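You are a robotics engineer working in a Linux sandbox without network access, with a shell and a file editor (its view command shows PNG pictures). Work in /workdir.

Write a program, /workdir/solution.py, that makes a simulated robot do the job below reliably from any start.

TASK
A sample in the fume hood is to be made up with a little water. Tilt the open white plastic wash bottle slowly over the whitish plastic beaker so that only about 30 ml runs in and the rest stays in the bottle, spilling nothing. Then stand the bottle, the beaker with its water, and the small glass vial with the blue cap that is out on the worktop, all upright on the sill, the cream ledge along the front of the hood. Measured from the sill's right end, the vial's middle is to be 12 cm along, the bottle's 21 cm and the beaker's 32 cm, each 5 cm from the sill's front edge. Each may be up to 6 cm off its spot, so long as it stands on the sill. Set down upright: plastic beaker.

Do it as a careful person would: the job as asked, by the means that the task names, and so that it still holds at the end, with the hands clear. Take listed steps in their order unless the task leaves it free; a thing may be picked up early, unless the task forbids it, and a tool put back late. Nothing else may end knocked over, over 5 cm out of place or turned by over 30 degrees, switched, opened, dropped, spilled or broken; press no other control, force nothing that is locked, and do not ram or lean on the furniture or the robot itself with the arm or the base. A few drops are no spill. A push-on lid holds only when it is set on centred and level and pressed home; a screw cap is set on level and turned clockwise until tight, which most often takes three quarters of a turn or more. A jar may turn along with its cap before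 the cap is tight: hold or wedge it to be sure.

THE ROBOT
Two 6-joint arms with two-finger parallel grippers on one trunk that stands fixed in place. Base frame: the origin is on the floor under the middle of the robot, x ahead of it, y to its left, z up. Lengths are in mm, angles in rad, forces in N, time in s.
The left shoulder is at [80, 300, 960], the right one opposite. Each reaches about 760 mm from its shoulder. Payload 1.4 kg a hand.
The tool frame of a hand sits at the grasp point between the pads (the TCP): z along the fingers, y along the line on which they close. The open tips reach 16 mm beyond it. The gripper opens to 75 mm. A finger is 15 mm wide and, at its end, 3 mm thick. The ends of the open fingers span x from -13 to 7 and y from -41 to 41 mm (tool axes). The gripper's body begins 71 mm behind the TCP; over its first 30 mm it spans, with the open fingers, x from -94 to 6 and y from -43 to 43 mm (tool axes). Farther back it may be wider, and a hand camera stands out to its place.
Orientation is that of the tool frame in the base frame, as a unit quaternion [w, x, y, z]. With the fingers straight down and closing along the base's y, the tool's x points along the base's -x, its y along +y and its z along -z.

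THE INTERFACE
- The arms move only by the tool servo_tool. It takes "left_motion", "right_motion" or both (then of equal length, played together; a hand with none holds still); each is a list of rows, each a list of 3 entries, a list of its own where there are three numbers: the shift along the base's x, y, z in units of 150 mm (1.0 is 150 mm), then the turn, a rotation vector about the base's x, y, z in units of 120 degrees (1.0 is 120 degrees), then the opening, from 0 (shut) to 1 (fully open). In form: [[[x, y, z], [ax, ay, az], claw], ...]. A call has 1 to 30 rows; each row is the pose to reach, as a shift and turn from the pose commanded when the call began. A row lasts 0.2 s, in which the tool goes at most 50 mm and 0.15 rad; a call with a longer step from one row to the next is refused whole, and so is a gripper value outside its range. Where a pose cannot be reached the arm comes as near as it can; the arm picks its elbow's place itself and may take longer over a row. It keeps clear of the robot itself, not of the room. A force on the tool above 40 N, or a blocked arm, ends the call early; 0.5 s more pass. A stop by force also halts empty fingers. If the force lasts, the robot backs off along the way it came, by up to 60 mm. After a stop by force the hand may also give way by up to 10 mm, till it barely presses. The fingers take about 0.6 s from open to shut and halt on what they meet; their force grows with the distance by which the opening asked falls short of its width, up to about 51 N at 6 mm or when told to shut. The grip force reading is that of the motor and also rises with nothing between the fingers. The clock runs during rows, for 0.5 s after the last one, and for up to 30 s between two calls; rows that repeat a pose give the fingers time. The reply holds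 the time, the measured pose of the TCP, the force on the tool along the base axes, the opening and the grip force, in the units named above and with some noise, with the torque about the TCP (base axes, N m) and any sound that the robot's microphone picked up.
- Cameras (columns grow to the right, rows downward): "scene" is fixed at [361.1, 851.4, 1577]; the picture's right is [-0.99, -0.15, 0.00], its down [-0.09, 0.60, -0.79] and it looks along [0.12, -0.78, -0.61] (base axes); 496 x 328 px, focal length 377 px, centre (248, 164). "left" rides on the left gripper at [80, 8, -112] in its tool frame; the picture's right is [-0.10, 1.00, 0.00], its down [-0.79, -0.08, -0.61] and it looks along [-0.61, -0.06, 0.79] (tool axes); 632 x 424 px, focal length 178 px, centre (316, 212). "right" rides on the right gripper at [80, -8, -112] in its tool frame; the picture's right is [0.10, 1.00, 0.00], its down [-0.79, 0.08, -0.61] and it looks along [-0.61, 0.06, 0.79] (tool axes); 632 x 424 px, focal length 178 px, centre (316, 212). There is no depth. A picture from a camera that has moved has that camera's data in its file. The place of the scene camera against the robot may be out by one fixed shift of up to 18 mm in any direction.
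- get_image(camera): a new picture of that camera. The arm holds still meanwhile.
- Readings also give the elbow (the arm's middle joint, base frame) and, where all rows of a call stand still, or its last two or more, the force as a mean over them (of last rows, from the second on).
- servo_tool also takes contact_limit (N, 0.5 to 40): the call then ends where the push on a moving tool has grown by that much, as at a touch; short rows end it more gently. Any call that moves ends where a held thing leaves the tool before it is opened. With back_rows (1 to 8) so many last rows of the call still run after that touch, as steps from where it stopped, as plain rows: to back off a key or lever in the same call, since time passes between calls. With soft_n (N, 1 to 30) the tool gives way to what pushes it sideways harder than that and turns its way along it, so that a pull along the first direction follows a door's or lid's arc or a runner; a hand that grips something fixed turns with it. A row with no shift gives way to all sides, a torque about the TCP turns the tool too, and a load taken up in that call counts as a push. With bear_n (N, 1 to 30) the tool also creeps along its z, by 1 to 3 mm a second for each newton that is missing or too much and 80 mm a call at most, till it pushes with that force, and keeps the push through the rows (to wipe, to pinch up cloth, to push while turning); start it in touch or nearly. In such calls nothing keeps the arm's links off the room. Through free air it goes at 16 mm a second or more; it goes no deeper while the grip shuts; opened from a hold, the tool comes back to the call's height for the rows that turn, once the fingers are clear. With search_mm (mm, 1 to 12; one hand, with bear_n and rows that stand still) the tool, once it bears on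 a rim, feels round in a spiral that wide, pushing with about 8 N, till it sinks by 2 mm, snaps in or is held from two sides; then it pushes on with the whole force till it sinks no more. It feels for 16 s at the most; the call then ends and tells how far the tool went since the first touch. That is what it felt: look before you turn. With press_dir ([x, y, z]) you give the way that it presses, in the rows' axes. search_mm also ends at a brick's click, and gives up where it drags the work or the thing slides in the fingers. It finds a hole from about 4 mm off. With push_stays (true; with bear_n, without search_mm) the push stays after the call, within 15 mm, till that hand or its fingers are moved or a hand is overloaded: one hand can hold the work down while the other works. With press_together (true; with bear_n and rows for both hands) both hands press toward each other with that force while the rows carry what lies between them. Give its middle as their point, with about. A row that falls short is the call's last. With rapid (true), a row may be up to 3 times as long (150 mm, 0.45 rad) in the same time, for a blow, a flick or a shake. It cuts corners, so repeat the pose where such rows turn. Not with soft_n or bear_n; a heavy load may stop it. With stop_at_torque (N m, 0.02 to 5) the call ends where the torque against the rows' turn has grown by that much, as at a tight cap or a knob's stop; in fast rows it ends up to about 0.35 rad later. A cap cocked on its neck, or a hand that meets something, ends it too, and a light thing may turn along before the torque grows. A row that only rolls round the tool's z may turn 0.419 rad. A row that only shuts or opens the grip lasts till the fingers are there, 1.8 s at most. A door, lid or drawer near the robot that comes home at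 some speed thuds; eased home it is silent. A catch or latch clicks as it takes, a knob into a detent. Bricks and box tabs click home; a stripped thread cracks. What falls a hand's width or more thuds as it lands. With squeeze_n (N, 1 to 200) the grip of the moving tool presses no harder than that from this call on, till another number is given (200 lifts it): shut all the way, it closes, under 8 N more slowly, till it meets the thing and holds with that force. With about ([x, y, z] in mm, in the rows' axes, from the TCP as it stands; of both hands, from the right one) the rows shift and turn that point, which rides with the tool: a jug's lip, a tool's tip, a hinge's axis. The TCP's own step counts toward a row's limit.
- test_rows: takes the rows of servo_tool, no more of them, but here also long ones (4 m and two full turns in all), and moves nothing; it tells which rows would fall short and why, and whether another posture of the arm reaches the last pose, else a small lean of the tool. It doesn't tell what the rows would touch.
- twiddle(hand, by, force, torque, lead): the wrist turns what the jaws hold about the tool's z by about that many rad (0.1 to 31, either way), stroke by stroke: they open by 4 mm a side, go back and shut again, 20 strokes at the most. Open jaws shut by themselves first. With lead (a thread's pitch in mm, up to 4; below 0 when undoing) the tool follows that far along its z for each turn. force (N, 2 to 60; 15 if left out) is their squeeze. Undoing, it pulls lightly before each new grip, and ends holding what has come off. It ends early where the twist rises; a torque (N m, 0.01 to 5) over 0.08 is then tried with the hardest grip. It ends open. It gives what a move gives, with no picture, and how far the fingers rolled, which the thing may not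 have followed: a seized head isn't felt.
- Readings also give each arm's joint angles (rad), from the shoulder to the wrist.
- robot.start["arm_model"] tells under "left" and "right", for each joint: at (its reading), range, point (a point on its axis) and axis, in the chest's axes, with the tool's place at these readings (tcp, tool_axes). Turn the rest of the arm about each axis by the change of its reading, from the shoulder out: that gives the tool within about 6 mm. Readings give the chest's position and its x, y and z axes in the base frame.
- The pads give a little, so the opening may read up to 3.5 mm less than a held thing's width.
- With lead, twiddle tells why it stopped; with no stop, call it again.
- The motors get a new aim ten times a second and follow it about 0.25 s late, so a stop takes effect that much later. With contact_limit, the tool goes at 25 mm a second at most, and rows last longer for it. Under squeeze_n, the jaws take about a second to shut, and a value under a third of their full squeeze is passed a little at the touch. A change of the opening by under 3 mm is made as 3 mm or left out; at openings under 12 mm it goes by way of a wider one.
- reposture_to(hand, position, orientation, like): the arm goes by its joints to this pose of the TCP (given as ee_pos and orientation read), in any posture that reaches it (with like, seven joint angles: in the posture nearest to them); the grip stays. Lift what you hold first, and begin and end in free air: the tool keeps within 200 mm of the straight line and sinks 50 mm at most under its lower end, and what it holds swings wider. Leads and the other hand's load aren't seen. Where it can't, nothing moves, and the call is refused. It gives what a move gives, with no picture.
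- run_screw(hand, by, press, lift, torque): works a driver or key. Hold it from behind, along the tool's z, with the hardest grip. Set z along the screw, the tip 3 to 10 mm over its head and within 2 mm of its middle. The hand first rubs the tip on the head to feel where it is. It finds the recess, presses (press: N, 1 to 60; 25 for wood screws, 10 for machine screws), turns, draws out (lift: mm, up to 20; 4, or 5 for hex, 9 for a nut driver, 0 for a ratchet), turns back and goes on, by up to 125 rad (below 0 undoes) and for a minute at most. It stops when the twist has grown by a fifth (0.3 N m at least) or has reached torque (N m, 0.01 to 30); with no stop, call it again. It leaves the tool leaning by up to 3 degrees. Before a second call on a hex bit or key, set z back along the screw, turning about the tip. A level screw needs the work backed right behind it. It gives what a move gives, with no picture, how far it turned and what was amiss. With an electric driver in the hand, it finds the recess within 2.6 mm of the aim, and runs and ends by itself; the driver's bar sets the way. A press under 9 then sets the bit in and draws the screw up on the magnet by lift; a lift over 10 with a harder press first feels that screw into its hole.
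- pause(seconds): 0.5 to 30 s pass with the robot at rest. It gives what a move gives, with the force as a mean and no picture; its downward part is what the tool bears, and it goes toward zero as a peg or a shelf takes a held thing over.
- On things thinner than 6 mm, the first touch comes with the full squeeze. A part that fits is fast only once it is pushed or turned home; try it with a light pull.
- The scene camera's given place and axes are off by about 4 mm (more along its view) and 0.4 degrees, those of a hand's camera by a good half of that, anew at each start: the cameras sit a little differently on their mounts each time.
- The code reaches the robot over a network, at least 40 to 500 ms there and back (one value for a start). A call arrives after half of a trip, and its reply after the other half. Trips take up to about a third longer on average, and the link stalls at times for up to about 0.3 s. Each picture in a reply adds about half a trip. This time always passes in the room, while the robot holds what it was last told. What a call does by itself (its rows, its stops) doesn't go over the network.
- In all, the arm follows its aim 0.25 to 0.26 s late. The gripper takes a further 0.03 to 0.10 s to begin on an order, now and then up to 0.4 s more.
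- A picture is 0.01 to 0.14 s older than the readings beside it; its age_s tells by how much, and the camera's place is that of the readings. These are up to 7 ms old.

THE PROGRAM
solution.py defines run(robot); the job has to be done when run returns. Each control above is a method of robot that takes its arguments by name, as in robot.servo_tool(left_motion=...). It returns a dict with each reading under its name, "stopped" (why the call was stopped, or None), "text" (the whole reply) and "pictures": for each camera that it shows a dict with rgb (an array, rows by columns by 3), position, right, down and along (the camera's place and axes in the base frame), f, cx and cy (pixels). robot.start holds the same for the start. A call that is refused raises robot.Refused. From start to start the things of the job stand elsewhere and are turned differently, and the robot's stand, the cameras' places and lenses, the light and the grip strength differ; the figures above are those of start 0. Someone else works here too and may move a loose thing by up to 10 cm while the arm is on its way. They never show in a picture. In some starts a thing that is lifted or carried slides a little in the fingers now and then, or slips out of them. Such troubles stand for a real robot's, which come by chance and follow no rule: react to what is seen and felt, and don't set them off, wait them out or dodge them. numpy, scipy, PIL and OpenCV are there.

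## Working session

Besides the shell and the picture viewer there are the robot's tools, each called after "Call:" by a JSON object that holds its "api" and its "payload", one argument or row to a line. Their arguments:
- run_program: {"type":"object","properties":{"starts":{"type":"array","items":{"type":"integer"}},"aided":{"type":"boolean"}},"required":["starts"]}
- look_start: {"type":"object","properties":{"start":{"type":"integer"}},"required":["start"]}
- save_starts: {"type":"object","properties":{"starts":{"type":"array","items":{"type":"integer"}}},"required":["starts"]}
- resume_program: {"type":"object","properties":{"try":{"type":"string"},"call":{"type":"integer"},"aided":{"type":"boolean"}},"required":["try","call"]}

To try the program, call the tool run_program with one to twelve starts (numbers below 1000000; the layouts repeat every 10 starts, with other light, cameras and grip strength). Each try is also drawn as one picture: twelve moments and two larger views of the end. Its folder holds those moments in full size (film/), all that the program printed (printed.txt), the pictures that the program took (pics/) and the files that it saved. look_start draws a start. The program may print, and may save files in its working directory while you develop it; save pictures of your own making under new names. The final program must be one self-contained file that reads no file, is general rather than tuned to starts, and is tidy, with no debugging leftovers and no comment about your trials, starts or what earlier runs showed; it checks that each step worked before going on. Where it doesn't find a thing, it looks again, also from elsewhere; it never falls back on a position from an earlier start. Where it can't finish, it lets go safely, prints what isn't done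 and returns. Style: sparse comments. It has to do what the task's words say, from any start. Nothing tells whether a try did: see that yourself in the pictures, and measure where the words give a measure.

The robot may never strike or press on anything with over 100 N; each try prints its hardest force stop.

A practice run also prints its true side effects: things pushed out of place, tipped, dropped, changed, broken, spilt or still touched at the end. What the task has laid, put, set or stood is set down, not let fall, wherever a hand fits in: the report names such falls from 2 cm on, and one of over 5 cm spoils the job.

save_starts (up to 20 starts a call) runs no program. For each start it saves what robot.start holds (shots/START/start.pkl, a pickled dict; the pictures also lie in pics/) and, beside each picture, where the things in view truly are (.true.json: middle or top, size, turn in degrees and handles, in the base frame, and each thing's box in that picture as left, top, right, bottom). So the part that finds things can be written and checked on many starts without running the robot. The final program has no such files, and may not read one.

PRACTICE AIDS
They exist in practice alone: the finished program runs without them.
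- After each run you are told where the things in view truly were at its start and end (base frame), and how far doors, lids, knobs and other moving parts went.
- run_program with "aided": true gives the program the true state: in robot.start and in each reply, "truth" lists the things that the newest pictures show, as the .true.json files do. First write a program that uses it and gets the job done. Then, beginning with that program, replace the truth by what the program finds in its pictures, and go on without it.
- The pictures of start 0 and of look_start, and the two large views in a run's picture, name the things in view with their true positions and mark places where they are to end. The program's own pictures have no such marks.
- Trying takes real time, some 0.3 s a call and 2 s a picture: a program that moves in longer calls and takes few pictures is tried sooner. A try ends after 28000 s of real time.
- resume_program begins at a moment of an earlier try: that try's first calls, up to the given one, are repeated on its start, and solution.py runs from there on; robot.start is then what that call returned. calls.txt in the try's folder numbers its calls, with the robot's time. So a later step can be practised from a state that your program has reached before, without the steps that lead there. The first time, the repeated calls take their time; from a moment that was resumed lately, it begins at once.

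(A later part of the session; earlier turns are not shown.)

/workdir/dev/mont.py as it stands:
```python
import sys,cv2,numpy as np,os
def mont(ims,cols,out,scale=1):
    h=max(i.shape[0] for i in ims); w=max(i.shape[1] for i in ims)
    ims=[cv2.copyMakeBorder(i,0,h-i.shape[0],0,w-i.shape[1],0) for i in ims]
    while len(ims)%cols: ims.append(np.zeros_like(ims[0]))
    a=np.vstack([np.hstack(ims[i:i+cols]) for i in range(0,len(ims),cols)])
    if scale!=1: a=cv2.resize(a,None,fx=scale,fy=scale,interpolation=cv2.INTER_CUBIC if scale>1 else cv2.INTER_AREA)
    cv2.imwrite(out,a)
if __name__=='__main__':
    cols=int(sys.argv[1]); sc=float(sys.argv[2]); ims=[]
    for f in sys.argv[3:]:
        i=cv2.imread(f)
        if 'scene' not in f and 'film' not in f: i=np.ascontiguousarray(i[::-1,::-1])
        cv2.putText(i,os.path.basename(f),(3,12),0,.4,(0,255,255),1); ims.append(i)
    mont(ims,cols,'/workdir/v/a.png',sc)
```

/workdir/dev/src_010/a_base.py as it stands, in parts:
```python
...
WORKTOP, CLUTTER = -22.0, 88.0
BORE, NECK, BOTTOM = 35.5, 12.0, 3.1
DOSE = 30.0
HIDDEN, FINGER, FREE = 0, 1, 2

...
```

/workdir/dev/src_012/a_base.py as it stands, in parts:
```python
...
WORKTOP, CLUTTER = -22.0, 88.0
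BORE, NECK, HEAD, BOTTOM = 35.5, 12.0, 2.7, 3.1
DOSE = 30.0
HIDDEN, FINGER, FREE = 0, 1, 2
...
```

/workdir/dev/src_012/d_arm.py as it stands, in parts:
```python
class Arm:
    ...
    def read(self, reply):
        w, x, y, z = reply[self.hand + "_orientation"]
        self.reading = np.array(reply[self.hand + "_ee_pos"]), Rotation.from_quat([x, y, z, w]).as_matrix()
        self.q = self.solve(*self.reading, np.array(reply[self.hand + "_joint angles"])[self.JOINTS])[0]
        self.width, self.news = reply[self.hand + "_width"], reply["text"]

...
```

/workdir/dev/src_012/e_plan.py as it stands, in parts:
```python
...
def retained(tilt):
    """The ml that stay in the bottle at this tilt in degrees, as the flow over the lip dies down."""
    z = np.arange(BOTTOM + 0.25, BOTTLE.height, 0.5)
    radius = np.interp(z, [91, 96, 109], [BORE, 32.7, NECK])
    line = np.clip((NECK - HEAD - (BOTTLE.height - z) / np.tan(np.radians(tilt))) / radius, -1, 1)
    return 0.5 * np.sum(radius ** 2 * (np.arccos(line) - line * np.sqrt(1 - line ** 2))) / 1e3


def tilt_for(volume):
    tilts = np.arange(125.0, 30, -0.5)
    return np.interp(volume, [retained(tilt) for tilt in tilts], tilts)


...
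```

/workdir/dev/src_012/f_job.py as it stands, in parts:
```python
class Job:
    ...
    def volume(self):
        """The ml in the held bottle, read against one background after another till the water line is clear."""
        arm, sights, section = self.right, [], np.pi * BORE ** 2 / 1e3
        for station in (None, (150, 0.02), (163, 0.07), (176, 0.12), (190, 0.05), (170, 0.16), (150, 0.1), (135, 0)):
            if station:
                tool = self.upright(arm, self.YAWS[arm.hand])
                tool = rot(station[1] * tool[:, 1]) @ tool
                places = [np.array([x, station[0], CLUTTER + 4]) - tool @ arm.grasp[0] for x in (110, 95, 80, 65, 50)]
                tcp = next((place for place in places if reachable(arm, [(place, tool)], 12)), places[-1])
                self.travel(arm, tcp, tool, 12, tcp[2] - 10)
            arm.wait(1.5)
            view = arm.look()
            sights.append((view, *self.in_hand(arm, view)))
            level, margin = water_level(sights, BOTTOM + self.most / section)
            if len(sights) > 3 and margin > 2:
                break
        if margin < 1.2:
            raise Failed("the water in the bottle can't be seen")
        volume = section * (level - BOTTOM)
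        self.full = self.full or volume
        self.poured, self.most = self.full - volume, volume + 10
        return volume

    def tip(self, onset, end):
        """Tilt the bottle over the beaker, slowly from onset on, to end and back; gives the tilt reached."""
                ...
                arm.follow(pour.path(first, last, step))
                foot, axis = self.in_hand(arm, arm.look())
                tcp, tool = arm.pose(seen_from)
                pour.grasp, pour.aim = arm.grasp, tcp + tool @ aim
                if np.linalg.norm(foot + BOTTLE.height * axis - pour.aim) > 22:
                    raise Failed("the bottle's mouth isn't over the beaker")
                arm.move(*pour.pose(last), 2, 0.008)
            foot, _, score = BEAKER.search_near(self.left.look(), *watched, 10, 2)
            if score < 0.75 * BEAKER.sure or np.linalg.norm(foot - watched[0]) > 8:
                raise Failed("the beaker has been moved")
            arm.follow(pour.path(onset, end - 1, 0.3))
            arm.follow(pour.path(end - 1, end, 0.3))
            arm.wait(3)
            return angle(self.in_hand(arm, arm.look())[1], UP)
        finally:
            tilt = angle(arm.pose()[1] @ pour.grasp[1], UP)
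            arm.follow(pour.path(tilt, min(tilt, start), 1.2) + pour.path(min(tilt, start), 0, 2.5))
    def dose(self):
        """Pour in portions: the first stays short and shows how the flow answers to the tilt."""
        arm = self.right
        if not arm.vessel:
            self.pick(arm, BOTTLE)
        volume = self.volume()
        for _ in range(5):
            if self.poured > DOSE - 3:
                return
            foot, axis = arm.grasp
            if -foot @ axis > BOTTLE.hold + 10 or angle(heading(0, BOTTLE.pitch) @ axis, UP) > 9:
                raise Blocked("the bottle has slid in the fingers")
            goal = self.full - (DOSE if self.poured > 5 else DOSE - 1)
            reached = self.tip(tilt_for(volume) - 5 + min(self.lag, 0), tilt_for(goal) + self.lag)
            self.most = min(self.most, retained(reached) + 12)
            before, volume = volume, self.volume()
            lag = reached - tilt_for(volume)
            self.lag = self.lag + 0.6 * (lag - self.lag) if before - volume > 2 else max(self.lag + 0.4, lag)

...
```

```bash
cd /workdir; cat dev/t57.py; cat dev/hook.py; cat dev/build.sh; ls runs | tail -20; ls dev | tail -30
```

```text
exec(open('/workdir/dev/loc.py').read())
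D=np.array([97.7,65.3,98.5,57.4,98.8,56.3,98.9,55.4,99.0,55.9,99.1,54.2,99.3,54.8,99.7,52.6,99.7,52.6,100.0,48.3,100.0,47.4,100.3,46.3,100.4,47.5,100.7,45.9,101.1,43.2,101.6,41.7,102.0,40.0,102.1,38.9,102.1,38.7,102.2,35.2,102.4,38.6,102.7,37.2,103.0,32.2]).reshape(-1,2)
def ret(tilt,neck,weir):
    z=np.arange(BOTTOM+.25,127,.5); radius=np.interp(z,[91,96,109],[BORE,32.7,12]); t=np.radians(tilt)
    line=np.clip((neck-(weir-z)/np.tan(t))/radius,-1,1)
    return .5*np.sum(radius**2*(np.arccos(line)-line*np.sqrt(1-line**2)))/1e3
for weir in (109,115,121,127):
    r=least_squares(lambda x:[ret(t,x[0],weir)-v for t,v in D],[11.])
    print(weir,r.x.round(2).tolist(),r.fun.std().round(2),[round(ret(t,r.x[0],weir)) for t in (90.1,92,94,96,98,100,102,104,106)])


# ---- dev logging (not part of the final program)
import pickle, sys, traceback, time
np.set_printoptions(precision=1, suppress=True, linewidth=200)
LOG, OUT, STATE = [], open("trace.txt", "w"), {"truth": {}, "clock": 0, "calls": 0}
def say(*a):
    print("[%d %.0fs]" % (STATE["calls"], STATE["clock"]), *a, file=OUT); OUT.flush()
def caller(n=2):
    return ">".join([f.name for f in traceback.extract_stack()[:-n] if f.name in dir(Job) and f.name not in ("do", "attempt", "travel", "stand", "dose", "find", "bring")][-2:])
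class Spy:
    def __init__(self, robot): self.r, self.start, self.Refused = robot, robot.start, robot.Refused
    def __getattr__(self, name):
        def call(**kw):
            r = getattr(self.r, name)(**kw); STATE["calls"] += 1; STATE["clock"] = r.get("clock", STATE["clock"]); STATE["last"] = r
            if name == "get_image": STATE["truth"] = {t["name"]: t for t in r.get("truth", [])}
            for l in r["text"].split("\n"):
                if name != "get_image" and not l.startswith(("left_", "right_", "chest", "clock", "left joints", "right joints")) and l.replace("click", "").strip(", ") not in ("heard:", ""): say("  >>", l)
            return r
        return call
def wrap(cls, name, after):
    f = getattr(cls, name)
    def g(self, *a, **k):
        r = f(self, *a, **k); after(self, r, *a, **k); return r
    setattr(cls, name, g)
NAMES = {"wash bottle": "wash bottle", "beaker": "plastic beaker", "vial": "sample vial"}
def on_picture(arm, v):
    v.index = len(LOG)
    LOG.append(dict(tag=caller(), cam=arm.hand, pic=STATE["last"]["pictures"][arm.hand], p=arm.reading[0], R=arm.reading[1], q=arm.q, w=arm.width, t=STATE["clock"], truth=STATE["truth"], pose=arm.pose(), fits=[], call=STATE["calls"]))
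def on_align(arm, n, v, *a):
    e = LOG[v.index]; p0, R0 = e["pose"]; e["pose"] = arm.pose(); e["errors"], e["origin"], e["doubt"] = arm.errors, arm.origin, arm.doubt
    say("look", v.index, arm.hand, e["tag"], "n", n, "tcp", v.tcp, "jump", v.tcp - p0, np.degrees(rotvec(v.tool @ R0.T)))
def report(vessel, v, foot, axis, score, how):
    t = LOG[v.index]["truth"].get(NAMES[vessel.name]); LOG[v.index]["fits"].append((vessel.name, foot, axis, score))
    at = axis @ v.tool
    say("   ", how, vessel.name, foot, "tilt %.1f" % angle(axis, UP), "score %.2f" % score, "tool", (foot + vessel.hold * axis - v.tcp) @ v.tool, "pitch %.1f roll %.1f" % (np.degrees(np.arctan2(-at[2], -at[0])), np.degrees(at[1])),
        *(["| mid", (foot + {"wash bottle": 63.5, "beaker": 46, "vial": 40}[vessel.name] * axis).round(), "true", np.array(t["centre"]) - STATE["o"], t["tilt"]] if t else []))
wrap(Arm, "picture", on_picture); wrap(Arm, "align", on_align)
wrap(Vessel, "search_near", lambda s, r, v, *a, **k: report(s, v, *r, "near") if "in_hand" not in caller() else 0)
wrap(Vessel, "search_everywhere", lambda s, r, v, *a, **k: report(s, v, *r, "all"))
wrap(Job, "in_hand", lambda s, r, arm, v: report(arm.vessel, v, *r, arm.vessel.score(v, *r), "hand"))
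def on_follow(arm, r, poses, *a, **k):
    p, R = arm.pose(); say("move", arm.hand, caller(), len(poses), "to", poses[-1][0], "miss", p - poses[-1][0], np.degrees(rotvec(R @ poses[-1][1].T)), "bias", (arm.bias * 1e3).round().astype(int), "w", arm.width)
wrap(Arm, "follow", on_follow)
wrap(Job, "spot", lambda s, r, arm, v: say("spot", v.name, r))
wrap(Arm, "grip", lambda arm, r, *a, **k: say("grip", arm.hand, arm.width, STATE["last"][arm.hand + "_finger_force"]))
_level, _plan, _run = water_level, plan_pour, run
def water_level(sights, top):
    r = _level(sights, top); say("level %.1f margin %.1f | last %.1f %.1f" % (*r, *_level(sights[-1:], top))); STATE["m"] = (len(sights), r[1]); return r
wrap(Job, "volume", lambda s, r: (say("volume %.1f poured %.1f" % (r, s.poured)), print("v %.1f (%d, %.1f)" % (r, *STATE["m"]), end=" ")))
wrap(Job, "tip", lambda s, r, *a: (say("tipped %.1f" % r, np.array(a)), print("t %.1f" % r, end=" ")))
wrap(Job, "attempt", lambda s, r, *a: say("TROUBLE", r) if r else 0)
def plan_pour(*a):
    t = time.time(); r = _plan(*a); say("plan", np.degrees(np.arctan2(r.way[1], r.way[0])), r.twist, r.aim, np.array(a[2:]), "%.1fs" % (time.time() - t)); return r
def run(robot):
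    T = {t["name"]: t for t in robot.start.get("truth", [])}
    STATE["o"] = np.array(T["hood sill"]["top"]) - [59, 410, 0] if T else 0
    try: _run(Spy(robot))
    except Exception: say(traceback.format_exc()); print(traceback.format_exc()[-600:])
    finally: pickle.dump(LOG, open("log.pkl", "wb"))
cd /workdir; cat src/*.py $@ > solution.py; python3 -c "import ast;ast.parse(open('solution.py').read())"; wc -l solution.py
009_start22
009_start24
010_start30
010_start31
010_start32
010_start33
011_start34
011_start35
011_start36
011_start37
011_start38
011_start39
012_start40
012_start41
012_start42
012_start47
012_start53
012_start64
012_start75
012_start81
t39.py
t4.py
t40.py
t41.py
t42.py
t43.py
t44.py
t5.py
t50.py
t51.py
t52.py
t53.py
t54.py
t55.py
t56.py
t57.py
t58.py
t59.py
t6.py
t60.py
t61.py
t62.py
t63.py
t64.py
t7.py
t8.py
t9.py
tr.sh
unwrap.pkl
zoom.py
```

```bash
cd /workdir; for d in runs/011_* runs/012_*; do echo -n "$d: "; tr '\n' ' ' < $d/printed.txt | cut -c1-260; echo; done
cat > dev/t65.py <<'E'
exec(open('/workdir/dev/loc.py').read())
import glob,re
def ret(tilt,neck,weir):
    z=np.arange(BOTTOM+.25,127,.5); radius=np.interp(z,[91,96,109],[BORE,32.7,12]); t=np.radians(tilt)
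    line=np.clip((neck-(weir-z)/np.tan(t))/radius,-1,1)
    return .5*np.sum(radius**2*(np.arccos(line)-line*np.sqrt(1-line**2)))/1e3
for d in sorted(glob.glob('/workdir/runs/012_*')):
    s=open(d+'/printed.txt').read()
    for t,v in re.findall(r't ([\d.]+) v ([\d.]+)',s):
        t,v=float(t),float(v); print(d[-7:],t,v,'old %.1f new %.1f'%(v-ret(t,9.3,127),v-ret(t,10.7,118)))
print([ (t,round(ret(t,9.3,127)),round(ret(t,10.7,118))) for t in (70,80,85,90.1,92,94,96,98,100,102,104,106,110)])
E
python3 dev/t65.py
```

```text
runs/011_start34: v 83.2 t 99.1 v 55.0 Done, with about 28 ml in the beaker. 

runs/011_start35: v 74.3 t 100.3 v 46.1 stand: the beaker doesn't stand right Done, with about 28 ml in the beaker. 

runs/011_start36: v 68.9 t 101.1 v 41.7 Done, with about 27 ml in the beaker. 

runs/011_start37: dose: the water in the bottle can't be seen v 62.2 t 102.2 v 32.7 Done, with about 30 ml in the beaker. 

runs/011_start38: v 72.0 t 100.7 v 44.7 stand: the beaker doesn't stand right Done, with about 27 ml in the beaker. 

runs/011_start39: v 84.4 t 98.9 v 54.7 Done, with about 30 ml in the beaker. 

runs/012_start40: v 79.0 (4, 2.3) t 99.7 v 52.6 (4, 4.5) t 100.0 v 47.4 (4, 21.8) Done, with about 32 ml in the beaker. 

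runs/012_start41: v 62.9 (4, 2.5) t 102.4 v 38.6 (4, 28.2) t 103.0 v 32.2 (4, 31.3) Done, with about 31 ml in the beaker. 

runs/012_start42: v 82.7 (4, 3.7) dose: the beaker has been moved v 85.0 (4, 6.3) t 99.3 v 54.8 (4, 20.4) Done, with about 28 ml in the beaker. 

runs/012_start47: dose: the right arm stopped in row 9 (right hand): the held thing left the tool; the commanded pose is now the measured one v 79.6 (4, 3.4) t 99.7 v 52.6 (4, 29.3) t 100.4 v 47.5 (4, 31.5) Done, with about 32 ml in the beaker. 

runs/012_start53: v 65.7 (4, 2.8) t 102.1 v 38.9 (4, 31.6) t 102.1 v 38.7 (4, 32.0) Done, with about 27 ml in the beaker. 

runs/012_start64: v 83.0 (4, 2.1) t 99.0 v 55.9 (4, 5.1) Done, with about 27 ml in the beaker. 

runs/012_start75: v 68.8 (4, 3.1) t 101.6 v 41.7 (4, 28.6) Done, with about 27 ml in the beaker. 

runs/012_start81: v 86.8 (4, 3.6) t 98.8 v 56.3 (4, 23.2) Done, with about 31 ml in the beaker. 

start40 99.7 52.6 old 1.8 new 1.1
start40 100.0 47.4 old -1.3 new -2.4
start41 102.4 38.6 old 4.2 new 1.6
start41 103.0 32.2 old 0.8 new -2.2
start42 99.3 54.8 old 1.3 new 0.9
start47 99.7 52.6 old 1.8 new 1.1
start47 100.4 47.5 old 1.4 new 0.0
start53 102.1 38.9 old 3.0 new 0.4
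start53 102.1 38.7 old 2.8 new 0.2
start64 99.0 55.9 old 0.3 new 0.2
start75 101.6 41.7 old 3.0 new 0.7
start81 98.8 56.3 old -0.7 new -0.7
[(70, 308, 279), (80, 221, 199), (85, 174, 158), (90.1, 128, 118), (92, 111, 104), (94, 94, 89), (96, 78, 75), (98, 63, 62), (100, 49, 50), (102, 36, 39), (104, 27, 30), (106, 20, 24), (110, 11, 16)]
```

```bash
cd /workdir; python3 - <<'E'
import re
def sub(f,a,b):
    s=open(f).read(); assert s.count(a)==1,(f,a,s.count(a)); open(f,'w').write(s.replace(a,b))
sub('src/a_base.py',"BORE, NECK, HEAD, BOTTOM = 35.5, 12.0, 2.7, 3.1\n","BORE, NECK, BOTTOM = 35.5, 12.0, 3.1\nWEIR_RADIUS, WEIR_HEIGHT = 10.7, 118.0\n")
sub('src/e_plan.py',"(NECK - HEAD - (BOTTLE.height - z) / np.tan(np.radians(tilt)))","(WEIR_RADIUS - (WEIR_HEIGHT - z) / np.tan(np.radians(tilt)))")
sub('src/e_plan.py',"as the flow over the lip dies down.","as the flow through the neck dies down.")
sub('src/f_job.py','''"""Pour in portions: the first stays short and shows how the flow answers to the tilt."""''','''"""Tilt till only the rest can stay in the bottle, read the level, and add to it if that was short."""''')
sub('src/f_job.py',"""            goal = self.full - (DOSE if self.poured > 5 else DOSE - 1)
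            reached = self.tip(tilt_for(volume) - 5 + min(self.lag, 0), tilt_for(goal) + self.lag)
            self.most = min(self.most, retained(reached) + 12)
""","""            reached = self.tip(tilt_for(volume) - 5 + min(self.lag, 0), tilt_for(self.full - DOSE) + self.lag)
            self.most = min(self.most, retained(reached) + 14)
""")
sub('src/f_job.py',"volume + 10","volume + 12")
sub('src/f_job.py',"np.linalg.norm(foot - watched[0]) > 8:","np.linalg.norm(foot - watched[0]) > 13:")
E
grep -n "HEAD" src/*.py dev/loc.py; sh dev/build.sh dev/hook.py; cp -r src dev/src_013
```

```text
1039 solution.py
```

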